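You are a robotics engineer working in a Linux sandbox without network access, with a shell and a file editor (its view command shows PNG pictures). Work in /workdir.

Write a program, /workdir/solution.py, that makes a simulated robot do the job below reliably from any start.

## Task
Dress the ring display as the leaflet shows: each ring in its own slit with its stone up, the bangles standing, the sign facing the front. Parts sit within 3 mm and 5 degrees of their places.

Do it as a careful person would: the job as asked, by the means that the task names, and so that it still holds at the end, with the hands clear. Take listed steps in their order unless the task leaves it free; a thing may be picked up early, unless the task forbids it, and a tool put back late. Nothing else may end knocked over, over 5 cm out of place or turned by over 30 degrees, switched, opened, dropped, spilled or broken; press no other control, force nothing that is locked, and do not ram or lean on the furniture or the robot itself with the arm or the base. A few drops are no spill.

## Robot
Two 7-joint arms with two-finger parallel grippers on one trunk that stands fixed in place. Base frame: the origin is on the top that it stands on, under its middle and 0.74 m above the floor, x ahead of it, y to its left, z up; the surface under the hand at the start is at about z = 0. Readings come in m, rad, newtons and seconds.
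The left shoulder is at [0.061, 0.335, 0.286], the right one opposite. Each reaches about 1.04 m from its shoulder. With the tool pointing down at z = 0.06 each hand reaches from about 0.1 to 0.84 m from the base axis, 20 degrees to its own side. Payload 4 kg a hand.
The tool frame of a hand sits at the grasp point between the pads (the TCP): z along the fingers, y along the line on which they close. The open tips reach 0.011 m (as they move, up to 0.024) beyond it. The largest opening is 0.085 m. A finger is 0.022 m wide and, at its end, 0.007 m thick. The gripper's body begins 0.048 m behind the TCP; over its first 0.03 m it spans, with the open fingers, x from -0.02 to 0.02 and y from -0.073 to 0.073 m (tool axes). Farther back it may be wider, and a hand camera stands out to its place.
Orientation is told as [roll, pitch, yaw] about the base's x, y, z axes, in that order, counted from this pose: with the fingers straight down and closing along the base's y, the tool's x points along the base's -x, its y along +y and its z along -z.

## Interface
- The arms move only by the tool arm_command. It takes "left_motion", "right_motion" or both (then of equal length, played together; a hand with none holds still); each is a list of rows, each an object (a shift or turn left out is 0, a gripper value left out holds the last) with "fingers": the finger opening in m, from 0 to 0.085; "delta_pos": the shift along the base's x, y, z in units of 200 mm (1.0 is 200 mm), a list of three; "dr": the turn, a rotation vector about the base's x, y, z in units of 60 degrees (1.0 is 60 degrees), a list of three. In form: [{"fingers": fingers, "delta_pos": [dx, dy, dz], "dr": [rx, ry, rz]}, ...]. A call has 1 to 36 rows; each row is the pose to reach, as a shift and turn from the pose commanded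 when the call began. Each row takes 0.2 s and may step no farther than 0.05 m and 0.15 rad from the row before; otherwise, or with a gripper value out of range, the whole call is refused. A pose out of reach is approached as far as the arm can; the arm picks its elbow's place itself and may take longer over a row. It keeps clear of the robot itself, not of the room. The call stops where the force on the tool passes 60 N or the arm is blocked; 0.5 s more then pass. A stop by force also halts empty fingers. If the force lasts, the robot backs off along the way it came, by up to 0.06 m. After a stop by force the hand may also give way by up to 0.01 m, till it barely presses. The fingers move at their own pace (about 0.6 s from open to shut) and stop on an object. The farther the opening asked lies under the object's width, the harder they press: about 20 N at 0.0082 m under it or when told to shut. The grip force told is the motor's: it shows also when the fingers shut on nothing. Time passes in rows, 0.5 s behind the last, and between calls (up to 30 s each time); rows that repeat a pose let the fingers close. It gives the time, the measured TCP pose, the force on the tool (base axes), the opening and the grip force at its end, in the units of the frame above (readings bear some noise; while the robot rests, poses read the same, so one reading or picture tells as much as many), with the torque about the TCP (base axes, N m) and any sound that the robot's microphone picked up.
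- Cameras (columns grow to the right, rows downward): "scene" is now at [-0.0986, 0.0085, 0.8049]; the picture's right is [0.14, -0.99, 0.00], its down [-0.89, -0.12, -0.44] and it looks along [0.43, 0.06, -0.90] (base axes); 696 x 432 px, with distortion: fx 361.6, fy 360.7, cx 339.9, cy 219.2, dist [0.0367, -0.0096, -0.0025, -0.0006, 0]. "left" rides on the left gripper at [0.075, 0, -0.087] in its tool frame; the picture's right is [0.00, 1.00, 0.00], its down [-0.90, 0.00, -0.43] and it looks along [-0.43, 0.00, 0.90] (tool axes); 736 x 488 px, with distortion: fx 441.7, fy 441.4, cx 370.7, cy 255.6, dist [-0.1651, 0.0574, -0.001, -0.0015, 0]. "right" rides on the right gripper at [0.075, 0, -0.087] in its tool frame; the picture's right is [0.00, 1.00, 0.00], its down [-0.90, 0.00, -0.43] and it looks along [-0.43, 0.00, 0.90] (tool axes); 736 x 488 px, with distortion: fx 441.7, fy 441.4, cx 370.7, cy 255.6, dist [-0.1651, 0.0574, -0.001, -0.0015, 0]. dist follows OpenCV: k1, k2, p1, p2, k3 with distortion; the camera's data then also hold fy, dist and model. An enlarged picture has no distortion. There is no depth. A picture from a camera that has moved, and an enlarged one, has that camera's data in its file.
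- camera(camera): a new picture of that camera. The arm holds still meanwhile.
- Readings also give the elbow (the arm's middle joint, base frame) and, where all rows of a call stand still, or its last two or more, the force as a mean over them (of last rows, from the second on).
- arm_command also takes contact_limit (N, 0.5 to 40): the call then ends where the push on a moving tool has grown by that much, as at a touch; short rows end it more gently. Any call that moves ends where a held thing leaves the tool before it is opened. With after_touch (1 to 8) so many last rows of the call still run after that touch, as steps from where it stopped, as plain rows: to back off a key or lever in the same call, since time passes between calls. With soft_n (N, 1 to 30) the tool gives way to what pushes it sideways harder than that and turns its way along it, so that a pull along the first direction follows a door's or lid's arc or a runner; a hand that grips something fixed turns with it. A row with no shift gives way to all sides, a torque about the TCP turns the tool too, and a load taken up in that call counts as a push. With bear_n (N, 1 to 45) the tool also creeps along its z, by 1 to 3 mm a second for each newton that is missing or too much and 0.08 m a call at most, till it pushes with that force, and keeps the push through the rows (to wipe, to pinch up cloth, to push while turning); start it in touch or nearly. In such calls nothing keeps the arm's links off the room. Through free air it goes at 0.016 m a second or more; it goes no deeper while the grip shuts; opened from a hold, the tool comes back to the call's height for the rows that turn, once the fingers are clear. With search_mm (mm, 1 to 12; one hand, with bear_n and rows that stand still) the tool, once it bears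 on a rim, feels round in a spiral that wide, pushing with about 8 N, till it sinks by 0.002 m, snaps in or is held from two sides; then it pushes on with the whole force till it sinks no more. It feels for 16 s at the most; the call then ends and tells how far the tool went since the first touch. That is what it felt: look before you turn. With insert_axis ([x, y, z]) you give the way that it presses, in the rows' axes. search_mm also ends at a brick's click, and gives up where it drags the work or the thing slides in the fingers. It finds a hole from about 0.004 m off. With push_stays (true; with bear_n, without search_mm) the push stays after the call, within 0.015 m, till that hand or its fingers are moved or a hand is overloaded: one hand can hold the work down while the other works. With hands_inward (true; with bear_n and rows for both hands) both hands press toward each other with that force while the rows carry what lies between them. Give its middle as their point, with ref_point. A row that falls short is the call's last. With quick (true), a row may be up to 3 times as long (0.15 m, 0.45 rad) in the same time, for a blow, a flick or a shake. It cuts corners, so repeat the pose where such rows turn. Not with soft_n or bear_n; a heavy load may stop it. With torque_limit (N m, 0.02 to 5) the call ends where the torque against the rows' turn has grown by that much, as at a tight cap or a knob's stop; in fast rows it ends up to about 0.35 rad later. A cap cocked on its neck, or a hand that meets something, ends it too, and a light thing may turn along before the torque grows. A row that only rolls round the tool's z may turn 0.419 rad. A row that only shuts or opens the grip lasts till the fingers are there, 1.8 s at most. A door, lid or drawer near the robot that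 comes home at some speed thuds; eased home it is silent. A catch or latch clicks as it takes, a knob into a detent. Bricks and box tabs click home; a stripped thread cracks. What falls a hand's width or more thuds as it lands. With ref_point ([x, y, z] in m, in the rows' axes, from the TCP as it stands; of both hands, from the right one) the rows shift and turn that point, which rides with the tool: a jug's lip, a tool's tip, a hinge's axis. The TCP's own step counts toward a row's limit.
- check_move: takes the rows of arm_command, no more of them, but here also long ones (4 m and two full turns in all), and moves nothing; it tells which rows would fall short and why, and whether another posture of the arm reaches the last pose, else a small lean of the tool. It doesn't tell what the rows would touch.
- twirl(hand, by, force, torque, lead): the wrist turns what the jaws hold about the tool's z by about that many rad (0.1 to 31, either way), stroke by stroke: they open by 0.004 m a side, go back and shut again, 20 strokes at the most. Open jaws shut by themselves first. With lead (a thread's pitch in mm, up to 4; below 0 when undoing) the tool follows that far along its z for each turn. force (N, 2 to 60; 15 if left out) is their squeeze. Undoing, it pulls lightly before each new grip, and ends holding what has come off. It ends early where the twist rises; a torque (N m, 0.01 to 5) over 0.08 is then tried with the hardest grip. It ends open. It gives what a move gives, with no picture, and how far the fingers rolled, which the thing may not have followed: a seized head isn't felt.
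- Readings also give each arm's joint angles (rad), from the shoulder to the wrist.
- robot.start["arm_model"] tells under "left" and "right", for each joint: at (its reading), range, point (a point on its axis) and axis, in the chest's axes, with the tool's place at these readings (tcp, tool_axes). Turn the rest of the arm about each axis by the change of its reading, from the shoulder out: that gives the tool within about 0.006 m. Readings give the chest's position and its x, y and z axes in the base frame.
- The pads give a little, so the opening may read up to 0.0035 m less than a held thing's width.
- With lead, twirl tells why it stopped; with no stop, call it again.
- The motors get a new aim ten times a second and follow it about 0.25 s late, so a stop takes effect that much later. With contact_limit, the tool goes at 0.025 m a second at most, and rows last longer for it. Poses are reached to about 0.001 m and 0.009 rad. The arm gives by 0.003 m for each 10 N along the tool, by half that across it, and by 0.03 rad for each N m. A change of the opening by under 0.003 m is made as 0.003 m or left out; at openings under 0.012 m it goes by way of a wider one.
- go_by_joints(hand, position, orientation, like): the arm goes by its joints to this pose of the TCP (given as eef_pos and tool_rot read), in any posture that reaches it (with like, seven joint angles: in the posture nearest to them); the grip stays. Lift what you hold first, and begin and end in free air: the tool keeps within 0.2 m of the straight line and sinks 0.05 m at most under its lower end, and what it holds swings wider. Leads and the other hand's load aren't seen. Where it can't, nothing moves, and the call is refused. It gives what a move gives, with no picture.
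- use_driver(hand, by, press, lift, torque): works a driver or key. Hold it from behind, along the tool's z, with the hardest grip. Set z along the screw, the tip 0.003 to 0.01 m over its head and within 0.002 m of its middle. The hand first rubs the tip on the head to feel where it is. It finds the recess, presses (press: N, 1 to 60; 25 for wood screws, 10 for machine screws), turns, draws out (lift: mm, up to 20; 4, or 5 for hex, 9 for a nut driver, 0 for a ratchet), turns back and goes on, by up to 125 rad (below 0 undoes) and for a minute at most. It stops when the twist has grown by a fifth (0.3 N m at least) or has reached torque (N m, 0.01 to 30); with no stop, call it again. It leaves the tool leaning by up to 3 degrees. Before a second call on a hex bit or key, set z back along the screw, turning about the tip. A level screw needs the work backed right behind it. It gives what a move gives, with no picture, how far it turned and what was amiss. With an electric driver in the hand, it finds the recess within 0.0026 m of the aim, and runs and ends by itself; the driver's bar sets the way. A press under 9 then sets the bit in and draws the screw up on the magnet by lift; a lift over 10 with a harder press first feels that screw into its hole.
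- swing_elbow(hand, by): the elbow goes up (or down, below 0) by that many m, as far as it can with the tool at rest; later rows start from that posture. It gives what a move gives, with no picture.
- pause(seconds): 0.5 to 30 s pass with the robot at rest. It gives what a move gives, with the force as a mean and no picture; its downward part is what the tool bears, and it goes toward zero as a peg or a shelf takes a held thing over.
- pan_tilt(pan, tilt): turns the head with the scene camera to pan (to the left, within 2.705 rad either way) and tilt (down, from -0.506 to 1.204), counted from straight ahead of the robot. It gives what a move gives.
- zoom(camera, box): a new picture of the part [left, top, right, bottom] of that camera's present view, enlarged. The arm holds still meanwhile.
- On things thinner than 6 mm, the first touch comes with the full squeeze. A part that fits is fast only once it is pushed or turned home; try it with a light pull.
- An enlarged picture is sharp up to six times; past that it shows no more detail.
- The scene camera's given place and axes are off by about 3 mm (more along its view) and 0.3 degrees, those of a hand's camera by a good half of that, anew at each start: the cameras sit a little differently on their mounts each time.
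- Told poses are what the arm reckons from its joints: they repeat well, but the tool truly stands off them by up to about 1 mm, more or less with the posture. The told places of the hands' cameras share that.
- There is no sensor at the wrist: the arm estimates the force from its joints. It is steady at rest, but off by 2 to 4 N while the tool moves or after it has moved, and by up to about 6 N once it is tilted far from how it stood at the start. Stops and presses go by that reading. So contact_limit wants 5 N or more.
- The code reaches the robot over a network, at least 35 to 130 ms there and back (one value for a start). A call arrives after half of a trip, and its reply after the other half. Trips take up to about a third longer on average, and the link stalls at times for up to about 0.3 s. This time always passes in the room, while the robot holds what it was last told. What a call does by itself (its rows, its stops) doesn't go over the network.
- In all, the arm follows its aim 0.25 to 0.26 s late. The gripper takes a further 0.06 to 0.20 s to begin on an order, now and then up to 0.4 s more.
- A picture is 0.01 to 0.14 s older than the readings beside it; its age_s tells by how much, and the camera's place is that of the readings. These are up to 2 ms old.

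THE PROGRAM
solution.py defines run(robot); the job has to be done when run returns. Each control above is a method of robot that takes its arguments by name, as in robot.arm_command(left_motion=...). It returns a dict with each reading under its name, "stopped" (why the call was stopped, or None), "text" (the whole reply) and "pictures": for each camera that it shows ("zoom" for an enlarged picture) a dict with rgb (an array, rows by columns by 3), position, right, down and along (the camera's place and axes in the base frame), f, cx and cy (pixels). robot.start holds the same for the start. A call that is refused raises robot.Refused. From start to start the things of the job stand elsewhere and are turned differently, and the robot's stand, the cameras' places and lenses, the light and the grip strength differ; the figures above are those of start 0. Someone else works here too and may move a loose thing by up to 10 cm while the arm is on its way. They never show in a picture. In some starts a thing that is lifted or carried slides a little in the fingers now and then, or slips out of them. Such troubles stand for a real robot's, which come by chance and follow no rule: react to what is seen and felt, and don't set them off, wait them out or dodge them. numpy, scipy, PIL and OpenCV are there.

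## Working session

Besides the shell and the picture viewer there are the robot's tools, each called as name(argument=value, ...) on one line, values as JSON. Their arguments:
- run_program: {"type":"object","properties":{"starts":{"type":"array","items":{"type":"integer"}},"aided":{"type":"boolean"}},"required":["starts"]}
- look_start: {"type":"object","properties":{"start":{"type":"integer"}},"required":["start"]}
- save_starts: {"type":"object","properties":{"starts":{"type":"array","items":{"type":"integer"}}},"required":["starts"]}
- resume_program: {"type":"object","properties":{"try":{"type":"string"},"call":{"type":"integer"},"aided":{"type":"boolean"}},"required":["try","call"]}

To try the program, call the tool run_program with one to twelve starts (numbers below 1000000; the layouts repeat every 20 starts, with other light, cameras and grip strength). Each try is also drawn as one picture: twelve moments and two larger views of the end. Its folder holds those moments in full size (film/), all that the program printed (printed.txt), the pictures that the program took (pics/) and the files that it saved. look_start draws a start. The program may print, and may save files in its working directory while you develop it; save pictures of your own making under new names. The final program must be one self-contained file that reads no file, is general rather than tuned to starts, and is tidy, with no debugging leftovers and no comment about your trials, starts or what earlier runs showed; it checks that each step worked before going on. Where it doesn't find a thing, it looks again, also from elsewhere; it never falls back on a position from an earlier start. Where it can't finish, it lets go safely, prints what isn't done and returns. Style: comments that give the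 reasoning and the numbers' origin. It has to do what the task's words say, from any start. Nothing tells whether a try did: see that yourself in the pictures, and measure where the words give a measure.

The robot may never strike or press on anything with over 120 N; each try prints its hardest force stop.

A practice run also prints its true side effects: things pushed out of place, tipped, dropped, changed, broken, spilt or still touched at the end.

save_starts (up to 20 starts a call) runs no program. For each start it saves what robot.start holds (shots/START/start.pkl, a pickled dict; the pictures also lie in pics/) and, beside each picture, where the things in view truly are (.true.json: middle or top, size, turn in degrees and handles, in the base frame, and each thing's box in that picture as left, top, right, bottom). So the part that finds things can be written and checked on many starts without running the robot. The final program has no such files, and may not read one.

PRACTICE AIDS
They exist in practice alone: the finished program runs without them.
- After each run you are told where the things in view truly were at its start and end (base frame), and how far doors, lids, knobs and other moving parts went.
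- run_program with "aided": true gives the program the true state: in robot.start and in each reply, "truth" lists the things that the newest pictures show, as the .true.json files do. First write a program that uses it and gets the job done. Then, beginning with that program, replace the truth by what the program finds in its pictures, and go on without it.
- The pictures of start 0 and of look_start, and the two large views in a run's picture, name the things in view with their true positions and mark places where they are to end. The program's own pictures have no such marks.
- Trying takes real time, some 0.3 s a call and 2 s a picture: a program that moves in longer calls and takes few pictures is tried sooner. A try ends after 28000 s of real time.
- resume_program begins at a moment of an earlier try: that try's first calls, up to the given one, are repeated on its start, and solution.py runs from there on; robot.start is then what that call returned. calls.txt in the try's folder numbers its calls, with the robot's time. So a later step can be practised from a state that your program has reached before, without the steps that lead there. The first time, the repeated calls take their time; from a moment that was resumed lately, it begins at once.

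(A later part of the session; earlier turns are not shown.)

run_program(starts=[43,44,45,46,47,48,49,54], aided=true)

```text
start 43: the program ran to its end; ended at 943 s after 783 calls; force stops 0; side effects: none; picture: runs/025_start43/film.png
truly, at the start (base frame, m): empty ring frame middle [0.23, 0.19, 0.019], turned -90.0 degrees; slotted ring pad middle [0.348, 0.19, 0.018], turned -90.0 degrees; empty ring frame middle [0.186, 0.284, 0.019], turned 169.0 degrees; slotted ring pad middle [0.302, 0.294, 0.018], turned 28.0 degrees; pink cocktail ring middle [0.191, -0.185, 0.029], turned -90.0 degrees; blue cocktail ring middle [0.191, -0.25, 0.029], turned -90.0 degrees; slotted bangle block middle [0.414, -0.294, 0.021], turned 160.0 degrees; round gold display bangle middle [0.369, -0.205, 0.045], turned -90.0 degrees; round silver display bangle middle [0.331, -0.205, 0.045], turned -90.0 degrees; new season sign middle [0.385, 0.04, 0.048], turned -90.0 degrees; ring display leaflet middle [0.561, -0.003, 0.133], turned -86.0 degrees; pink polishing cloth middle [0.341, -0.484, 0.039], its own corners [[0.388, -0.407, 0.016], [0.348, -0.47, 0.005], [0.377, -0.586, 0.063], [0.296, -0.441, 0.041]], 23% lying open; cloth basket middle [0.423, -0.5, 0.04], turned -90.0 degrees; purple display cloth middle [0.487, -0.548, 0.034], its own corners [[0.516, -0.458, 0.006], [0.477, -0.53, 0.005], [0.522, -0.601, 0.094], [0.504, -0.521, 0.04]], 16% lying open; display deck middle [0.268, 0.0, 0.023], turned -90.0 degrees; ring display board middle [0.288, 0.0, 0.014], turned -90.0 degrees
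truly, at the end (base frame, m): empty ring frame middle [0.255, 0.083, 0.03], turned -90.0 degrees; slotted ring pad middle [0.254, 0.016, 0.033], turned -90.0 degrees; empty ring frame middle [0.254, 0.015, 0.03], turned 90.0 degrees; slotted ring pad middle [0.255, 0.083, 0.033], turned -90.0 degrees; white pearl cocktail ring middle [0.287, 0.083, 0.047], turned -90.0 degrees; orange cocktail ring middle [0.224, 0.083, 0.046], turned -90.0 degrees; blue cocktail ring middle [0.286, 0.015, 0.046], turned -90.0 degrees; green cocktail ring middle [0.265, 0.015, 0.046], turned 89.0 degrees; purple cocktail ring middle [0.244, 0.016, 0.046], turned -90.0 degrees; black cocktail ring middle [0.222, 0.015, 0.046], turned -91.0 degrees; slotted bangle block middle [0.255, -0.068, 0.033], turned 90.0 degrees; round gold display bangle middle [0.239, -0.068, 0.064], turned -90.0 degrees; round silver display bangle middle [0.271, -0.068, 0.064], turned -90.0 degrees; new season sign middle [0.321, -0.068, 0.064], turned -90.0 degrees
The display is dressed.

start 44: the program ran to its end; ended at 798 s after 611 calls; force stops 0; side effects: none; picture: runs/025_start44/film.png
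truly, at the start (base frame, m): empty ring frame middle [0.23, 0.09, 0.019], turned -90.0 degrees; slotted ring pad middle [0.382, 0.096, 0.018], turned -15.0 degrees; empty ring frame middle [0.182, 0.211, 0.019], turned 42.0 degrees; slotted ring pad middle [0.339, 0.245, 0.018], turned 30.0 degrees; white pearl cocktail ring middle [0.219, -0.35, 0.03], turned -90.0 degrees; pink cocktail ring middle [0.154, -0.301, 0.004], turned 165.0 degrees; red cocktail ring middle [0.275, -0.35, 0.029], turned -90.0 degrees; orange cocktail ring middle [0.247, -0.285, 0.029], turned -90.0 degrees; blue cocktail ring middle [0.191, -0.35, 0.029], turned -90.0 degrees; green cocktail ring middle [0.275, -0.285, 0.029], turned -90.0 degrees; purple cocktail ring middle [0.247, -0.35, 0.029], turned -90.0 degrees; black cocktail ring middle [0.219, -0.285, 0.029], turned -90.0 degrees; slotted bangle block middle [0.35, -0.41, 0.022], turned -90.0 degrees; round gold display bangle middle [0.369, -0.305, 0.045], turned -90.0 degrees; round silver display bangle middle [0.331, -0.305, 0.045], turned -90.0 degrees; new season sign middle [0.385, -0.06, 0.047], turned -90.0 degrees
truly, at the end (base frame, m): empty ring frame middle [0.255, -0.084, 0.03], turned -90.0 degrees; slotted ring pad middle [0.255, -0.084, 0.033], turned -90.0 degrees; empty ring frame middle [0.254, -0.016, 0.03], turned -90.0 degrees; slotted ring pad middle [0.255, -0.016, 0.033], turned -90.0 degrees; white pearl cocktail ring middle [0.287, -0.017, 0.047], turned 90.0 degrees; pink cocktail ring middle [0.265, -0.017, 0.046], turned 90.0 degrees; red cocktail ring middle [0.244, -0.017, 0.046], turned 91.0 degrees; orange cocktail ring middle [0.223, -0.017, 0.046], turned -90.0 degrees; blue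 cocktail ring middle [0.286, -0.084, 0.046], turned 90.0 degrees; green cocktail ring middle [0.265, -0.084, 0.046], turned 89.0 degrees; purple cocktail ring middle [0.244, -0.084, 0.046], turned 90.0 degrees; black cocktail ring middle [0.223, -0.084, 0.046], turned -90.0 degrees; slotted bangle block middle [0.254, -0.167, 0.033], turned -90.0 degrees; round gold display bangle middle [0.238, -0.167, 0.064], turned -90.0 degrees; round silver display bangle middle [0.271, -0.167, 0.064], turned -91.0 degrees; new season sign middle [0.32, -0.169, 0.064], turned -91.0 degrees
The display is dressed.

start 45: the program ran to its end; ended at 799 s after 624 calls; force stops 0; side effects: none; picture: runs/025_start45/film.png
truly, at the start (base frame, m): empty ring frame middle [0.23, 0.19, 0.019], turned -90.0 degrees; slotted ring pad middle [0.348, 0.19, 0.018], turned -90.0 degrees; empty ring frame middle [0.416, 0.345, 0.017], turned 79.0 degrees; slotted ring pad middle [0.263, 0.27, 0.018], turned -127.0 degrees; white pearl cocktail ring middle [0.219, -0.25, 0.03], turned -90.0 degrees; pink cocktail ring middle [0.191, -0.185, 0.029], turned -90.0 degrees; red cocktail ring middle [0.275, -0.25, 0.029], turned -90.0 degrees; orange cocktail ring middle [0.247, -0.185, 0.029], turned -90.0 degrees; blue cocktail ring middle [0.19, -0.319, 0.013], turned -131.0 degrees; green cocktail ring middle [0.275, -0.185, 0.029], turned -90.0 degrees; purple cocktail ring middle [0.247, -0.25, 0.029], turned -90.0 degrees; slotted bangle block middle [0.369, -0.324, 0.022], turned 159.0 degrees; round gold display bangle middle [0.369, -0.205, 0.045], turned -90.0 degrees; round silver display bangle middle [0.331, -0.205, 0.045], turned -90.0 degrees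; new season sign middle [0.385, 0.04, 0.047], turned -90.0 degrees; pink polishing cloth middle [0.341, -0.484, 0.039], its own corners [[0.388, -0.407, 0.016], [0.348, -0.47, 0.005], [0.377, -0.586, 0.063], [0.296, -0.441, 0.041]], 23% lying open
truly, at the end (base frame, m): empty ring frame middle [0.254, 0.083, 0.03], turned -90.0 degrees; slotted ring pad middle [0.253, 0.016, 0.033], turned -90.0 degrees; empty ring frame middle [0.253, 0.016, 0.03], turned 90.0 degrees; slotted ring pad middle [0.254, 0.083, 0.033], turned 90.0 degrees; pink cocktail ring middle [0.264, 0.082, 0.046], turned 90.0 degrees; red cocktail ring middle [0.243, 0.083, 0.046], turned 90.0 degrees; orange cocktail ring middle [0.222, 0.083, 0.046], turned -91.0 degrees; blue cocktail ring middle [0.19, -0.319, 0.013], turned -131.0 degrees; green cocktail ring middle [0.263, 0.015, 0.046], turned 89.0 degrees; purple cocktail ring middle [0.242, 0.016, 0.046], turned 90.0 degrees; black cocktail ring middle [0.221, 0.016, 0.046], turned -90.0 degrees; slotted bangle block middle [0.255, -0.068, 0.033], turned 90.0 degrees; round gold display bangle middle [0.239, -0.068, 0.064], turned -91.0 degrees; round silver display bangle middle [0.271, -0.068, 0.064], turned -91.0 degrees; new season sign middle [0.318, -0.068, 0.063], turned -90.0 degrees
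Not done: blue ring.

start 46: the program ran to its end; ended at 1157 s after 930 calls; force stops 0; side effects: none; picture: runs/025_start46/film.png
truly, at the start (base frame, m): empty ring frame middle [0.23, 0.19, 0.019], turned -90.0 degrees; slotted ring pad middle [0.386, 0.173, 0.018], turned 80.0 degrees; empty ring frame middle [0.435, 0.31, 0.015], turned -97.0 degrees; slotted ring pad middle [0.289, 0.366, 0.015], turned -109.0 degrees; white pearl cocktail ring middle [0.219, -0.25, 0.03], turned -90.0 degrees; pink cocktail ring middle [0.191, -0.185, 0.029], turned -90.0 degrees; red cocktail ring middle [0.275, -0.25, 0.029], turned -90.0 degrees; orange cocktail ring middle [0.247, -0.185, 0.029], turned -90.0 degrees; blue cocktail ring middle [0.191, -0.25, 0.029], turned -90.0 degrees; green cocktail ring middle [0.275, -0.185, 0.029], turned -90.0 degrees; purple cocktail ring middle [0.247, -0.25, 0.029], turned -90.0 degrees; black cocktail ring middle [0.219, -0.185, 0.029], turned -90.0 degrees; slotted bangle block middle [0.315, -0.315, 0.022], turned -69.0 degrees; round gold display bangle middle [0.369, -0.205, 0.045], turned -90.0 degrees; round silver display bangle middle [0.331, -0.205, 0.045], turned -90.0 degrees; new season sign middle [0.385, 0.04, 0.047], turned -90.0 degrees
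truly, at the end (base frame, m): empty ring frame middle [0.253, 0.083, 0.03], turned -90.0 degrees; slotted ring pad middle [0.253, 0.016, 0.033], turned 90.0 degrees; empty ring frame middle [0.253, 0.016, 0.03], turned -90.0 degrees; slotted ring pad middle [0.253, 0.083, 0.033], turned -90.0 degrees; white pearl cocktail ring middle [0.285, 0.083, 0.047], turned -88.0 degrees; pink cocktail ring middle [0.263, 0.083, 0.046], turned -89.0 degrees; red cocktail ring middle [0.242, 0.083, 0.046], turned 91.0 degrees; orange cocktail ring middle [0.221, 0.083, 0.046], turned -89.0 degrees; blue cocktail ring middle [0.284, 0.016, 0.046], turned 90.0 degrees; green cocktail ring middle [0.263, 0.016, 0.046], turned 89.0 degrees; purple cocktail ring middle [0.242, 0.016, 0.046], turned 90.0 degrees; black cocktail ring middle [0.221, 0.016, 0.046], turned -90.0 degrees; slotted bangle block middle [0.255, -0.069, 0.033], turned -90.0 degrees; round gold display bangle middle [0.239, -0.069, 0.064], turned -90.0 degrees; round silver display bangle middle [0.271, -0.068, 0.064], turned -90.0 degrees; new season sign middle [0.386, 0.04, 0.047], turned -90.0 degrees
Not done: sign.

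start 47: the program ran to its end; ended at 805 s after 622 calls; force stops 0; side effects: none; picture: runs/025_start47/film.png
truly, at the start (base frame, m): empty ring frame middle [0.23, 0.19, 0.019], turned -90.0 degrees; slotted ring pad middle [0.348, 0.19, 0.018], turned -90.0 degrees; empty ring frame middle [0.309, 0.311, 0.019], turned -167.0 degrees; slotted ring pad middle [0.423, 0.286, 0.016], turned 148.0 degrees; white pearl cocktail ring middle [0.219, -0.25, 0.03], turned -90.0 degrees; pink cocktail ring middle [0.191, -0.185, 0.029], turned -90.0 degrees; red cocktail ring middle [0.275, -0.25, 0.029], turned -90.0 degrees; orange cocktail ring middle [0.247, -0.185, 0.029], turned -90.0 degrees; blue cocktail ring middle [0.191, -0.25, 0.029], turned -90.0 degrees; green cocktail ring middle [0.275, -0.185, 0.029], turned -90.0 degrees; purple cocktail ring middle [0.247, -0.25, 0.029], turned -90.0 degrees; black cocktail ring middle [0.219, -0.185, 0.029], turned -90.0 degrees; slotted bangle block middle [0.319, -0.312, 0.022], turned -96.0 degrees; round gold display bangle middle [0.369, -0.205, 0.045], turned -90.0 degrees; round silver display bangle middle [0.331, -0.205, 0.045], turned -90.0 degrees; new season sign middle [0.385, 0.04, 0.048], turned -90.0 degrees
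truly, at the end (base frame, m): empty ring frame middle [0.253, 0.016, 0.03], turned -90.0 degrees; slotted ring pad middle [0.253, 0.083, 0.033], turned -90.0 degrees; empty ring frame middle [0.253, 0.083, 0.03], turned 90.0 degrees; slotted ring pad middle [0.253, 0.016, 0.033], turned 90.0 degrees; white pearl cocktail ring middle [0.285, 0.082, 0.047], turned 90.0 degrees; pink cocktail ring middle [0.264, 0.083, 0.046], turned 91.0 degrees; red cocktail ring middle [0.242, 0.082, 0.046], turned 91.0 degrees; orange cocktail ring middle [0.221, 0.083, 0.046], turned -90.0 degrees; blue cocktail ring middle [0.284, 0.016, 0.046], turned 90.0 degrees; green cocktail ring middle [0.263, 0.016, 0.046], turned 90.0 degrees; purple cocktail ring middle [0.242, 0.016, 0.046], turned 90.0 degrees; black cocktail ring middle [0.221, 0.016, 0.046], turned -89.0 degrees; slotted bangle block middle [0.254, -0.069, 0.033], turned -90.0 degrees; round gold display bangle middle [0.238, -0.068, 0.064], turned -90.0 degrees; round silver display bangle middle [0.27, -0.069, 0.064], turned -90.0 degrees; new season sign middle [0.386, 0.04, 0.047], turned -90.0 degrees
Not done: sign.

start 48: the program ran to its end; ended at 672 s after 542 calls; force stops 0; side effects: none; picture: runs/025_start48/film.png
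truly, at the start (base frame, m): empty ring frame middle [0.162, 0.242, 0.018], turned -74.0 degrees; slotted ring pad middle [0.378, 0.229, 0.018], turned 114.0 degrees; empty ring frame middle [0.182, 0.369, 0.019], turned -122.0 degrees; slotted ring pad middle [0.418, 0.324, 0.016], turned -125.0 degrees; pink cocktail ring middle [0.191, -0.135, 0.029], turned -90.0 degrees; red cocktail ring middle [0.275, -0.2, 0.029], turned -90.0 degrees; orange cocktail ring middle [0.247, -0.135, 0.029], turned -90.0 degrees; blue cocktail ring middle [0.191, -0.2, 0.029], turned -90.0 degrees; green cocktail ring middle [0.275, -0.135, 0.029], turned -90.0 degrees; purple cocktail ring middle [0.247, -0.2, 0.029], turned -90.0 degrees; black cocktail ring middle [0.219, -0.135, 0.029], turned -90.0 degrees; slotted bangle block middle [0.416, -0.264, 0.021], turned -157.0 degrees; round gold display bangle middle [0.369, -0.155, 0.045], turned -90.0 degrees; round silver display bangle middle [0.331, -0.155, 0.045], turned -90.0 degrees; new season sign middle [0.385, 0.09, 0.047], turned -90.0 degrees; ring display leaflet middle [0.572, 0.025, 0.133], turned -89.0 degrees
truly, at the end (base frame, m): empty ring frame middle [0.254, 0.134, 0.03], turned -90.0 degrees; slotted ring pad middle [0.254, 0.134, 0.033], turned 90.0 degrees; empty ring frame middle [0.254, 0.067, 0.03], turned -90.0 degrees; slotted ring pad middle [0.254, 0.067, 0.033], turned -90.0 degrees; pink cocktail ring middle [0.265, 0.134, 0.046], turned 89.0 degrees; red cocktail ring middle [0.243, 0.134, 0.046], turned 90.0 degrees; orange cocktail ring middle [0.222, 0.134, 0.046], turned -90.0 degrees; green cocktail ring middle [0.264, 0.067, 0.046], turned 90.0 degrees; purple cocktail ring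 middle [0.243, 0.067, 0.046], turned 90.0 degrees; black cocktail ring middle [0.222, 0.066, 0.046], turned -90.0 degrees; slotted bangle block middle [0.255, -0.018, 0.033], turned -90.0 degrees; round gold display bangle middle [0.239, -0.018, 0.064], turned -90.0 degrees; round silver display bangle middle [0.271, -0.018, 0.064], turned -90.0 degrees; new season sign middle [0.321, -0.018, 0.064], turned -90.0 degrees
The display is dressed.

start 49: the program ran to its end; ended at 701 s after 567 calls; force stops 0; side effects: none; picture: runs/025_start49/film.png
truly, at the start (base frame, m): empty ring frame middle [0.241, 0.077, 0.019], turned -98.0 degrees; slotted ring pad middle [0.33, 0.104, 0.018], turned 176.0 degrees; empty ring frame middle [0.136, 0.201, 0.019], turned 89.0 degrees; slotted ring pad middle [0.238, 0.274, 0.015], turned -29.0 degrees; white pearl cocktail ring middle [0.169, -0.35, 0.03], turned -90.0 degrees; pink cocktail ring middle [0.141, -0.285, 0.029], turned -90.0 degrees; red cocktail ring middle [0.225, -0.35, 0.029], turned -90.0 degrees; orange cocktail ring middle [0.197, -0.285, 0.029], turned -90.0 degrees; blue cocktail ring middle [0.141, -0.35, 0.029], turned -90.0 degrees; green cocktail ring middle [0.225, -0.285, 0.029], turned -90.0 degrees; purple cocktail ring middle [0.197, -0.35, 0.029], turned -90.0 degrees; black cocktail ring middle [0.169, -0.285, 0.029], turned -90.0 degrees; slotted bangle block middle [0.345, -0.395, 0.022], turned -7.0 degrees; round gold display bangle middle [0.319, -0.305, 0.045], turned -90.0 degrees; round silver display bangle middle [0.281, -0.305, 0.045], turned -90.0 degrees; new season sign middle [0.335, -0.06, 0.047], turned -90.0 degrees
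truly, at the end (base frame, m): empty ring frame middle [0.204, -0.017, 0.03], turned -89.0 degrees; slotted ring pad middle [0.203, -0.083, 0.033], turned 90.0 degrees; empty ring frame middle [0.203, -0.083, 0.03], turned 90.0 degrees; slotted ring pad middle [0.205, -0.017, 0.033], turned -89.0 degrees; white pearl cocktail ring middle [0.236, -0.016, 0.047], turned -89.0 degrees; pink cocktail ring middle [0.215, -0.017, 0.046], turned 90.0 degrees; red cocktail ring middle [0.194, -0.017, 0.046], turned 90.0 degrees; orange cocktail ring middle [0.173, -0.017, 0.046], turned -90.0 degrees; blue cocktail ring middle [0.235, -0.083, 0.046], turned -90.0 degrees; green cocktail ring middle [0.214, -0.083, 0.046], turned 90.0 degrees; purple cocktail ring middle [0.192, -0.083, 0.046], turned 90.0 degrees; black cocktail ring middle [0.171, -0.083, 0.046], turned -89.0 degrees; slotted bangle block middle [0.205, -0.168, 0.033], turned 90.0 degrees; round gold display bangle middle [0.189, -0.168, 0.064], turned -90.0 degrees; round silver display bangle middle [0.221, -0.168, 0.064], turned -91.0 degrees; new season sign middle [0.268, -0.168, 0.064], turned -90.0 degrees
The display is dressed.

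start 54: the program ran to its end; ended at 798 s after 663 calls; force stops 0; side effects: none; picture: runs/025_start54/film.png
truly, at the start (base frame, m): empty ring frame middle [0.16, 0.179, 0.017], turned 91.0 degrees; slotted ring pad middle [0.359, 0.219, 0.018], turned -68.0 degrees; empty ring frame middle [0.241, 0.263, 0.019], turned -67.0 degrees; slotted ring pad middle [0.422, 0.327, 0.016], turned -80.0 degrees; blue cocktail ring middle [0.191, -0.25, 0.029], turned -90.0 degrees; black cocktail ring middle [0.219, -0.185, 0.029], turned -90.0 degrees; slotted bangle block middle [0.393, -0.338, 0.022], turned -91.0 degrees; round gold display bangle middle [0.369, -0.205, 0.045], turned -90.0 degrees; round silver display bangle middle [0.331, -0.205, 0.045], turned -90.0 degrees; new season sign middle [0.385, 0.04, 0.047], turned -90.0 degrees; purple display cloth middle [0.487, -0.548, 0.034], its own corners [[0.516, -0.458, 0.006], [0.477, -0.53, 0.005], [0.522, -0.601, 0.094], [0.504, -0.521, 0.04]], 16% lying open; cloth basket middle [0.423, -0.5, 0.04], turned -90.0 degrees; pink polishing cloth middle [0.341, -0.484, 0.039], its own corners [[0.388, -0.407, 0.016], [0.348, -0.47, 0.005], [0.377, -0.586, 0.063], [0.296, -0.441, 0.041]], 23% lying open; ring display leaflet middle [0.555, -0.033, 0.133], turned -91.0 degrees; display deck middle [0.268, 0.0, 0.023], turned -90.0 degrees; ring display board middle [0.288, 0.0, 0.014], turned -90.0 degrees
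truly, at the end (base frame, m): empty ring frame middle [0.254, 0.016, 0.03], turned -90.0 degrees; slotted ring pad middle [0.253, 0.083, 0.033], turned -90.0 degrees; empty ring frame middle [0.254, 0.083, 0.03], turned -90.0 degrees; slotted ring pad middle [0.254, 0.017, 0.033], turned -90.0 degrees; white pearl cocktail ring middle [0.285, 0.084, 0.047], turned 90.0 degrees; pink cocktail ring middle [0.264, 0.083, 0.046], turned 90.0 degrees; red cocktail ring middle [0.243, 0.083, 0.046], turned 90.0 degrees; orange cocktail ring middle [0.222, 0.083, 0.046], turned -90.0 degrees; blue cocktail ring middle [0.286, 0.017, 0.046], turned 89.0 degrees; green cocktail ring middle [0.265, 0.017, 0.046], turned 90.0 degrees; purple cocktail ring middle [0.243, 0.017, 0.046], turned 90.0 degrees; black cocktail ring middle [0.222, 0.016, 0.046], turned -89.0 degrees; slotted bangle block middle [0.254, -0.069, 0.033], turned 90.0 degrees; round gold display bangle middle [0.238, -0.068, 0.064], turned -90.0 degrees; round silver display bangle middle [0.27, -0.068, 0.064], turned -90.0 degrees; new season sign middle [0.32, -0.068, 0.064], turned -90.0 degrees
The display is dressed.
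```

```bash
cd /workdir; ls runs | tail -20; for s in 43 44 45 46 47 48 49 54; do echo == $s; grep -h -E "TROUBLE|CRASH|Not done" runs/025_start$s/events.txt runs/025_start$s/printed.txt | cut -c1-200 | head -30; done
```

```text
020_start0
021_start0
022_start0
022_start21
022_start22
022_start23
023_start0
023_start21
023_start22
024_start40
024_start41
024_start42
025_start43
025_start44
025_start45
025_start46
025_start47
025_start48
025_start49
025_start54
== 43
  89  107.7 TROUBLE the frame is not where it was
 293  365.6 TROUBLE the pearl ring slipped out of the fingers
 306  373.9 TROUBLE no room for the fingers at the pearl ring
 321  401.6 TROUBLE the fingers did not shut on the pearl ring as they should
 327  409.5 TROUBLE no room or no reach for the hand at the pearl ring
 341  426.2 TROUBLE the fingers did not shut on the pearl ring as they should
 346  430.5 TROUBLE no room or no reach for the hand at the pearl ring
 360  446.6 TROUBLE the fingers did not shut on the pearl ring as they should
 374  461.4 TROUBLE the fingers did not shut on the pearl ring as they should
 379  465.8 TROUBLE no room or no reach for the hand at the pearl ring
 393  480.1 TROUBLE the fingers did not shut on the pearl ring as they should
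 407  493.4 TROUBLE the fingers did not shut on the pearl ring as they should
 664  795.0 TROUBLE the fingers did not shut on the pearl ring as they should
 669  799.3 TROUBLE the pearl ring is not where it was
== 44
 565  756.6 TROUBLE the sign did not go in
 575  765.6 TROUBLE the sign did not go in
 585  774.6 TROUBLE the sign did not go in
== 45
 396  507.3 TROUBLE the blue ring is not where it was
 420  539.2 TROUBLE the blue ring is not where it was
 440  566.8 TROUBLE the blue ring is not where it was
 493  657.5 TROUBLE no room for the fingers at the blue ring
 493  657.5 TROUBLE no room for the fingers at the blue ring
 493  657.5 TROUBLE no room for the fingers at the blue ring
 493  657.5 TROUBLE no room for the fingers at the blue ring
 493  657.5 TROUBLE no room for the fingers at the blue ring
 493  657.5 TROUBLE no room for the fingers at the blue ring
 493  657.5 TROUBLE no room for the fingers at the blue ring
 493  657.5 TROUBLE no room for the fingers at the blue ring
 493  657.5 TROUBLE no room for the fingers at the blue ring
 598  776.4 TROUBLE the sign did not go in
 611  789.6 TROUBLE no room for the fingers at the blue ring
 611  789.6 TROUBLE no room for the fingers at the blue ring
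 611  789.6 TROUBLE no room for the fingers at the blue ring
 611  789.6 TROUBLE no room for the fingers at the blue ring
 611  789.6 TROUBLE no room for the fingers at the blue ring
 611  789.6 TROUBLE no room for the fingers at the blue ring
 611  789.6 TROUBLE no room for the fingers at the blue ring
 611  789.6 TROUBLE no room for the fingers at the blue ring
 611  789.6 TROUBLE no room for the fingers at the blue ring
 611  789.6 TROUBLE no room for the fingers at the blue ring
 611  789.6 TROUBLE no room for the fingers at the blue ring
 611  789.6 TROUBLE no room for the fingers at the blue ring
Not done: blue ring.
== 46
 118  171.3 TROUBLE the pad did not go in
 128  180.6 TROUBLE the pad did not go in
 138  189.6 TROUBLE the pad did not go in
 148  198.7 TROUBLE the pad did not go in
 190  249.6 TROUBLE the pad did not go in
 212  271.1 TROUBLE no room for the fingers at the pad
 225  287.3 TROUBLE the fingers did not shut on the pad as they should
 241  308.7 TROUBLE the fingers did not shut on the pad as they should
 607  754.4 TROUBLE the sign is not where it was
 636  791.0 TROUBLE the sign is not where it was
 685  867.5 TROUBLE no room for the fingers at the sign
 694  873.9 TROUBLE no room for the fingers at the sign
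 703  880.3 TROUBLE no room for the fingers at the sign
 712  886.6 TROUBLE no room for the fingers at the sign
 721  893.1 TROUBLE no room for the fingers at the sign
 730  899.6 TROUBLE no room for the fingers at the sign
 739  905.9 TROUBLE no room for the fingers at the sign
 748  912.1 TROUBLE no room for the fingers at the sign
 757  918.4 TROUBLE the sign is not where it was
 781  952.8 TROUBLE the sign is not where it was
 809  989.6 TROUBLE the sign is not where it was
 837 1026.2 TROUBLE the sign is not where it was
 870 1083.5 TROUBLE the sign is not where it was
 898 1120.1 TROUBLE the sign is not where it was
 917 1143.7 TROUBLE no room for the fingers at the sign
 917 1143.7 TROUBLE no room for the fingers at the sign
 917 1143.7 TROUBLE no room for the fingers at the sign
 917 1143.7 TROUBLE no room for the fingers at the sign
 917 1143.7 TROUBLE no room for the fingers at the sign
 917 1143.7 TROUBLE no room for the fingers at the sign
== 47
  64  106.8 TROUBLE the frame did not go in
 143  191.6 TROUBLE the pad is not where it was
 401  532.9 TROUBLE the green ring did not go in
 462  607.5 TROUBLE the block slipped out of the fingers
 492  649.6 TROUBLE the block slipped out of the fingers
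 609  791.5 TROUBLE no room for the fingers at the sign
 609  791.5 TROUBLE no room for the fingers at the sign
 609  791.5 TROUBLE no room for the fingers at the sign
 609  791.5 TROUBLE no room for the fingers at the sign
 609  791.5 TROUBLE no room for the fingers at the sign
 609  791.5 TROUBLE no room for the fingers at the sign
 609  791.5 TROUBLE no room for the fingers at the sign
 609  791.5 TROUBLE no room for the fingers at the sign
 609  791.5 TROUBLE no room for the fingers at the sign
 609  791.5 TROUBLE no room for the fingers at the sign
 609  791.5 TROUBLE no room for the fingers at the sign
 609  791.5 TROUBLE no room for the fingers at the sign
 609  791.5 TROUBLE no room for the fingers at the sign
 609  791.5 TROUBLE no room for the fingers at the sign
 609  791.5 TROUBLE no room for the fingers at the sign
 609  791.5 TROUBLE no room for the fingers at the sign
 609  791.5 TROUBLE no room for the fingers at the sign
 609  791.5 TROUBLE no room for the fingers at the sign
 609  791.5 TROUBLE no room for the fingers at the sign
 609  791.5 TROUBLE no room for the fingers at the sign
 609  791.5 TROUBLE no room for the fingers at the sign
 609  791.5 TROUBLE no room for the fingers at the sign
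 609  791.5 TROUBLE no room for the fingers at the sign
 609  791.5 TROUBLE no room for the fingers at the sign
Not done: sign.
== 48
== 49
 256  319.6 TROUBLE no way for the left arm
 430  537.9 TROUBLE the left arm stopped short: out of reach
== 54
 403  502.7 TROUBLE the green ring did not go in
 414  512.9 TROUBLE the green ring did not go in
 624  760.8 TROUBLE the sign is not where it was
```

```bash
cd /workdir; cat src/90_job*
```

```text
# ---------------------------------------------------------------- the job

TALLEST = 85    # the top of the sign
TOUCH = 6       # N; the force reading wanders by up to 4 while the tool moves
PATIENCE = 12   # tries at one part before the others get their turn
ROUNDS = 2      # of such tries, before it is given up


class Job:
    def __init__(self, robot):
        self.table = Table(robot)
        self.arms = [Arm(robot, side) for side in ("left", "right")]
        self.planner = Planner(self.table, self.arms)
        self.fumbles = 0    # troubles in a row with something in the fingers

    # ---- getting about

    def other(self, arm):
        return self.arms[arm is self.arms[0]]

    def obstacles(self, arm, without=None):
        other = self.other(arm)
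        return np.vstack([self.table.obstacles(without or arm.load), placed_boxes(other.pose, hand_boxes(other.gap))])

    def travel(self, arm, *goals):
        """Go to the first of the goals to which there is a way."""
        if arm.parked:
            arm.go_by_joints(READY)
        for goal in goals:
            poses = arm.route(goal, self.obstacles(arm))
            if poses is not None:
                return arm.journey(poses)
            arm.failed.append(goal)
        if arm.aim[2, 3] < 200:
            # Backing out gives the next try more room to start from.
            arm.go(arm.aim @ pose(-25 * Z), 10, 2 * TOUCH)
        raise Trouble(f"no way for the {arm.side} arm")

    def park(self, arm):
        if not arm.parked:
            ready = arm.station(READY)
            self.travel(arm, ready, nudged(ready, (-40, 0, 20)), nudged(ready, (0, ready[1, 3], 20)))
            arm.go_by_joints(PARKED)

    def calibrate(self, arm):
        """Before an arm's first work its camera is checked against its fingers and the deck."""
        self.park(self.other(arm))
        arm.fingers(OPEN)
        self.travel(arm, *[self.table.stand.pose @ pose((x, 0, z), turn * Z) @ DOWN
                           for turn in (np.pi, 0) for x, z in ((-10, 75), (30, 110))])
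        for gap in (OPEN, 60, 40):
            arm.fingers(gap)
            picture = arm.picture()
            if arm.calibrate(picture):
                break
        view = arm.view(picture)
        if not self.anchor(arm, view, 5):
            arm.go(nudged(arm.aim, (10, 10, 10)))
            raise Trouble(f"the {arm.side} camera does not make out the deck")
        arm.white = self.table.deck_colour(view)

    # ---- seeing

    def hiding(self, arm, part):
        """What may hide some of a part from an arm's camera."""
        other = self.other(arm)
        hand = [] if other.parked else [Thing("hand", Shape([BAND], finger_boxes(other.gap)), other.pose)]
        return self.table.near(part.pose[:3, 3], part) + hand

    def anchor(self, arm, view, slack=1.2):
        """Bring the view and the arm's readings into agreement with the stand, if enough of it shows."""
        stand = self.table.stand
        others = [part for part in self.table.parts if part.pose is not None and apart(part.pose, arm.pose)[0] < 250]
        found = fit(STAND, [view], stand.pose, slack, 0.25 * DEG, others, tries=int(10 * slack))
        if found.quality < 0.45 or found.coverage < 0.08:
            return False
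        correction = stand.pose @ inv(found.pose)
        view.camera = correction @ view.camera
        arm.shift((correction @ arm.pose - arm.pose)[:3, 3])
        return True

    def look(self, arm):
        view = arm.look()
        self.anchor(arm, view)
        return view

    def see(self, arm, part, views, shift, turn, final=True):
        """Measure a part in an arm's views. If it is not there and the look is final, it is lost."""
        def merit(found):
            return found.score + sum(TINT / 3 * part.match(view, found.pose) for view in views)

        others, kind = self.hiding(arm, part), part.kind
        fits = [fit(part.shape, views, part.pose, shift, turn, others, 60)]
        # A seat or the ground fixes a part better than a picture can, unless the picture speaks against that.
        seats = [seat.pose for seat in self.table.seats(part) if apart(seat.pose, part.pose)[0] < 6]
        if seats:
            rolled = [fit(part.shape, views, guess, kind.play[:3], np.array(kind.play[3:]) * DEG,
                          others, 12, seats[0][:3, :3]) for guess in part.seated(seats[0])]
            fits.append(max(rolled, key=merit))
        elif part not in self.held():
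            lying = self.table.lying(part, fits[0].pose)
            distance, angle = apart(lying, fits[0].pose)
            if distance < 4 and angle < 15 * DEG:
                fits.append(fit(part.shape, views, lying, (2, 2, 0.4), np.array([0.7, 0.7, 4]) * DEG, others))
        found = fits[-1] if merit(fits[-1]) > merit(fits[0]) - 0.03 * len(views) else fits[0]
        # The hand's shadow shifts all colours, so the part need only look more like itself than like its fellows.
        likes = {other: max(other.match(view, found.pose) for view in views)
                 for other in self.table.parts if other.shape is part.shape}
        if found.quality < kind.least or found.coverage < 0.15 or likes[part] < 0.5 * max(likes.values()):
            if final and part not in self.held():
                part.missed.append(part.pose[:3, 3])
                part.lose()
            raise Trouble(f"the {part.name} is not where it was")
        part.settle(found.pose)

    def see_host(self, arm, host, view):
        """A host has some play in its own place, and is pushed about by what goes into it."""
        if host is not self.table.stand:
            found = fit(host.shape, [view], host.pose, (0.6, 0.6, 0.02), np.array([0.02, 0.02, 0.7]) * DEG,
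                        self.hiding(arm, host))
            if found.coverage > 0.1 and found.quality > 0.8 * host.kind.least:
                host.pose = found.pose
            elif found.coverage > 0.3:
                host.lose()
                raise Trouble(f"the {host.name} is not where it was")

    def see_load(self, arm, view):
        """Measure how the part lies in the fingers. They fix it sideways, but it can slide and swing."""
        part, axes = arm.load, arm.pose[:3, :3]
        if part.kind is BANGLES and arm.gap < 10:
            return  # Edge on it shows too little; and being round, it finds its own way into the slot.
        pivot = apply(inv(arm.hold), (tip(arm.gap) - 3) * Z[None])[0]

        def near(guesses, slide, tilt, tries):
            return fit(part.shape, [view], guesses, (slide, 0.3, slide), np.array([part.kind.askew, tilt, 2]) * DEG,
                       (), tries, axes, pivot)

        close, wide = near(part.pose, 1, 2, 24), near(part.pose, 5, 10, 90)
        found = wide if wide.score > close.score + 0.04 else close
        if found.quality < part.kind.least:
            slid = [nudged(part.pose @ pose(pivot), axes @ (x, 0, 3), axes @ Y * tilt * DEG) @ pose(-pivot)
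                    for x in np.array([-0.4, 0, 0.4]) * part.shape.radius for tilt in range(-60, 61, 20)]
            found = max(found, near(slid, 5, 10, 126), key=lambda one: one.score)
        if found.quality < 0.8 * part.kind.least:
            raise Trouble(f"the {part.name} is not to be seen between the fingers")
        arm.hold, part.pose = inv(arm.pose) @ found.pose, found.pose

    def bring(self, arm, at):
        """Carry the load to a pose and measure it there. Returns the view."""
        tool = at @ inv(arm.hold)
        self.travel(arm, tool @ pose((0, 5, -10)))
        earlier = arm.look()
        arm.go(tool, 5, TOUCH)
        view = self.look(arm)
        # What has kept its place in the picture moves with the hand.
        self.see_load(arm, view.keeping(steady(view, earlier)))
        return view

    def survey(self):
        for arm in self.arms:
            self.park(arm)
        self.table.survey()

    def find(self, part):
        """Survey the table; if the part does not show, go over the table with a hand's camera."""
        self.survey()
        last = HUB if part.last is None else part.last[:2, 3]
        spots = sorted(grid((220, 400), range(-450, 451, 180), [0])[:, :2], key=lambda spot: norm(spot - last))
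        for spot in [last] + spots:
            if part.pose is None:
                self.search_from(*spot)
        if part.pose is None:
            part.tries += PATIENCE - 2
            raise Trouble(f"the {part.name} is not to be found")

    def hover(self, x, y, z):
        """Bring the hand that gets there best to a point, for a look. Returns its arm, or None."""
        tools = pose((x, y, z), np.arange(8)[:, None] * np.pi / 4 * Z) @ DOWN
        costs = np.array([arm.effort(tools) + 2 * arm.parked for arm in self.arms])
        costs[:, hand_room(tools, OPEN, self.table.obstacles()) < 5] = np.inf
        if np.isinf(costs).all():
            return None
        which, tool = np.unravel_index(costs.argmin(), costs.shape)
        arm = self.arms[which]
        self.park(self.other(arm))
        arm.fingers(OPEN)
        self.travel(arm, tools[tool])
        return arm

    def search_from(self, x, y):
        with suppress(Trouble):
            if arm := self.hover(x, y, 170):
                view = overhead([self.look(arm)], (x - 220, y - 220, x + 220, y + 220), 20, 0.7)
                self.table.blank_neighbours(view)
                self.table.search(view)

    def inspect(self, part):
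        """Measure a part from two sides, without taking it."""
        if arm := self.hover(*part.pose[:2, 3], TALLEST + 35):
            views = [self.look(arm)]
            self.travel(arm, *nudged(arm.aim, np.outer((35, -35), Y)))
            self.see(arm, part, views + [self.look(arm)], 3, 12 * DEG)

    # ---- handling

    def check_room(self, arm, part, tool, gap):
        if hand_room(tool[None], gap, self.obstacles(arm, part))[0] < 0.3 - part.daring or arm.posture(tool[None])[0] < -8:
            arm.failed.append(tool)
            raise Trouble(f"no room or no reach for the hand at the {part.name}")

    def approach(self, arm, part, grip):
        """Come up to the part in two steps, measuring it at each. Returns the tool's pose
        for the grip, or None if the part turns out to sit in its place."""
        gap = opening(part.pose @ grip.tool, grip.width, self.obstacles(arm, part))
        # How far the tool has to stand back for the fingertips to be clear of the part.
        outline = np.vstack([corners(solid) for solid in part.shape.solids])
        clear = min(tip(gap) - apply(inv(grip.tool), outline)[:, 2].min(), 25) + 5
        # The first look is from above all that stands on the table, in case the part is not as
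        # it seemed, and from one side, since a bangle or the sign shows only its edge from the grip.
        tool = part.pose @ grip.tool @ pose(-(clear + 20) * Z)
        tool = nudged(tool, max(TALLEST + tip(gap) + 15 - tool[2, 3], 0) * Z)
        looks = tool @ pose(np.outer((30, -30, 0), Y))
        self.travel(arm, *looks[np.argsort(arm.effort(looks) + (0, 0, 3))])
        arm.fingers(gap)
        views = [self.look(arm)]
        self.see(arm, part, views, 3, 7 * DEG)
        if not part.done:
            self.travel(arm, self.reach_for(arm, part, grip, gap) @ pose(-clear * Z))
            self.see(arm, part, views + [arm.look()], 1, 3 * DEG)
        return None if part.done else self.reach_for(arm, part, grip, gap)

    def reach_for(self, arm, part, grip, gap):
        """The tool's pose for a grip on the part as it was seen last, if that grip still suits."""
        grip = self.table.suited(part, grip)
        tool = part.pose @ grip.tool
        if apart(tool, arm.aim)[1] > 20 * DEG or np.isinf(grip.cost):
            raise Trouble(f"the {part.name} lies otherwise than it seemed to")
        self.check_room(arm, part, tool, gap)
        return tool

    def grasp(self, arm, part, grip, tool):
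        gap = arm.gap
        # The fingertips swing forward as they shut.
        swing_out = tip(grip.width) - tip(gap)
        touched = arm.go(tool @ pose((swing_out + 2.5) * grip.flat * Z), 2, TOUCH)
        if touched and (inv(arm.pose) @ tool)[2, 3] > 1.5:
            arm.failed.append(tool)
            arm.go(arm.aim @ pose(-25 * Z), 10)
            raise Trouble(f"the fingers met something on their way to the {part.name}")
        if touched or grip.flat:
            arm.go(arm.aim @ pose(((inv(arm.aim) @ arm.pose)[2, 3] - swing_out - 0.5) * Z))
        else:
            arm.trim(tool, TOUCH)
        arm.fingers(0)
        if not max(grip.width - 3.5, 0.8) < arm.gap < grip.width + 2:
            arm.failed.append(tool)
            arm.fingers(gap)
            arm.go(arm.aim @ pose(-25 * Z), 10)
            raise Trouble(f"the fingers did not shut on the {part.name} as they should")
        # The fingers centre the part and square it to themselves.
        hold, meant = inv(arm.pose) @ part.pose, inv(tool) @ part.pose
        arm.hold = nudged(hold, (meant - hold)[1, 3] * Y, swing(hold[:3, :3] @ meant[1, :3], Y))
        arm.load, arm.shut_at, part.daring = part, arm.gap, 0

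    def take(self, part, plan):
        """Take the part and lift it: slowly out of its slot, then above whatever may lie about."""
        arm = plan.arm
        self.park(self.other(arm))
        tool = self.approach(arm, part, plan.grip)
        if tool is not None:
            self.grasp(arm, part, plan.grip, tool)
            part.tries += 1
            lowest = apply(part.pose, corners(part.shape.bounds))[:, 2].min()
            arm.go(nudged(arm.aim, 14 * Z), 4)
            arm.go(nudged(arm.aim, max(30 - lowest, 8) * Z), 15)

    def release(self, arm):
        """Open by the least step first: while the part settles, the fingers keep it from toppling."""
        gap = opening(arm.pose, arm.gap + 1, self.obstacles(arm))
        arm.load = None
        arm.fingers(*[arm.gap + 3.4] * 5, max(gap, 13))
        arm.go(arm.aim @ pose(-30 * Z), 10)

    def put(self, plan):
        """Bring the load into the place, let it go and see how it sits."""
        arm, part, place = plan.arm, plan.arm.load, plan.place
        turn = inv(nudged(place.pose, place.drop * Z)) @ plan.goal

        def above(height):
            return nudged(place.pose @ turn, height * Z)

        view = self.bring(arm, above(place.depth + 12))
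        self.see_host(arm, place.host, view)
        distance, angle = apart(above(place.depth + 12), part.pose)
        if distance > 5 or angle > 7 * DEG:
            raise Trouble(f"the {part.name} has slid in the fingers")
        gap = arm.gap
        self.check_room(arm, part, above(place.drop) @ inv(arm.hold), gap + 4)
        arm.go(above(place.depth + 4) @ inv(arm.hold), 5)
        arm.go(above(place.drop or -3) @ inv(arm.hold), 1.5, TOUCH)
        # Halfway in, a part is sure to be in its slot. A ring that slides changes the opening.
        if part.pose[2, 3] > above(max(place.drop + place.depth, 5) / 2)[2, 3] or abs(arm.gap - gap) > 0.15:
            arm.go(above(place.depth + 12) @ inv(arm.hold), 5)
            raise Trouble(f"the {part.name} did not go in")
        self.release(arm)
        part.pose = nudged(part.pose, -place.drop * Z)
        view = self.look(arm)
        self.see_host(arm, place.host, view)
        self.see(arm, part, [view], 1.2, 3 * DEG, final=False)

    def hand_over(self, plan):
        giver, taker, part = plan.arm, self.other(plan.arm), plan.arm.load
        self.bring(giver, plan.goal)
        self.grasp(taker, part, plan.next_grip, self.approach(taker, part, plan.next_grip))
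        self.release(giver)
        self.park(giver)

    def set_down(self, arm):
        """Lower the load, however it hangs, onto open felt until it touches, and let it go."""
        part = arm.load
        with suppress(Trouble):
            self.park(self.other(arm))
            self.travel(arm, *[nudged(arm.aim, spot + (part.shape.radius + 15) * Z - part.pose[:3, 3], turn * DEG * Z)
                               for turn in (0, 40, -40) for spot in self.planner.open_spots(part)])
        with suppress(Trouble):
            arm.go(nudged(arm.aim, -part.pose[2, 3] * Z), 3, TOUCH)
        if arm.load:
            self.release(arm)
        part.lose()

    # ---- the whole

    def held(self):
        return [arm.load for arm in self.arms if arm.load]

    def next_part(self):
        """The part in hand, else the first of the leaflet's that can be got on with."""
        waiting = [part for part in self.table.parts if not part.done and part.tries < ROUNDS * PATIENCE
                   and (part.pose is None or self.table.ready(part))]
        return min(self.held() or waiting, key=lambda part: part.tries // PATIENCE, default=None)

    def step(self, part):
        """Do the next thing for a part, from whatever state it is in."""
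        holders = [arm for arm in self.arms if arm.load is part]
        plan = None if part.pose is None else self.planner.plan(part)
        if holders and (not plan or self.fumbles >= 4):
            self.set_down(holders[0])
        elif holders:
            self.park(self.other(plan.arm))
            (self.put if plan.place else self.hand_over)(plan)
        elif plan:
            self.take(part, plan)
        elif part.pose is None:
            self.find(part)
        else:
            self.inspect(part)
            part.daring = min(part.daring + 0.8, 3)
            raise Trouble(f"no room for the fingers at the {part.name}")

    def work(self):
        while part := self.next_part():
            try:
                self.step(part)
            except Trouble as trouble:
                print(f"Trying again: {trouble}.")
                part.tries += 1
                self.fumbles += 1
            if not self.held():
                self.fumbles = 0

    def insist(self, action, *arguments):
        """Try an action a few times over. Returns whether it worked."""
        for _ in range(4):
            try:
                action(*arguments)
                return True
            except Trouble as trouble:
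                print(f"Trying again: {trouble}.")
        return False

    def run(self):
        if self.insist(self.survey) and all(self.insist(self.calibrate, arm) for arm in self.arms):
            # A survey with the hands clear tells whether everything has stayed where it was put.
            for _ in range(4):
                self.work()
                if self.insist(self.survey) and not self.next_part():
                    break
        undone = [part.name for part in self.table.parts if not part.done]
        print(f"Not done: {', '.join(undone)}." if undone else "The display is dressed.")


def run(robot):
    Job(robot).run()
```

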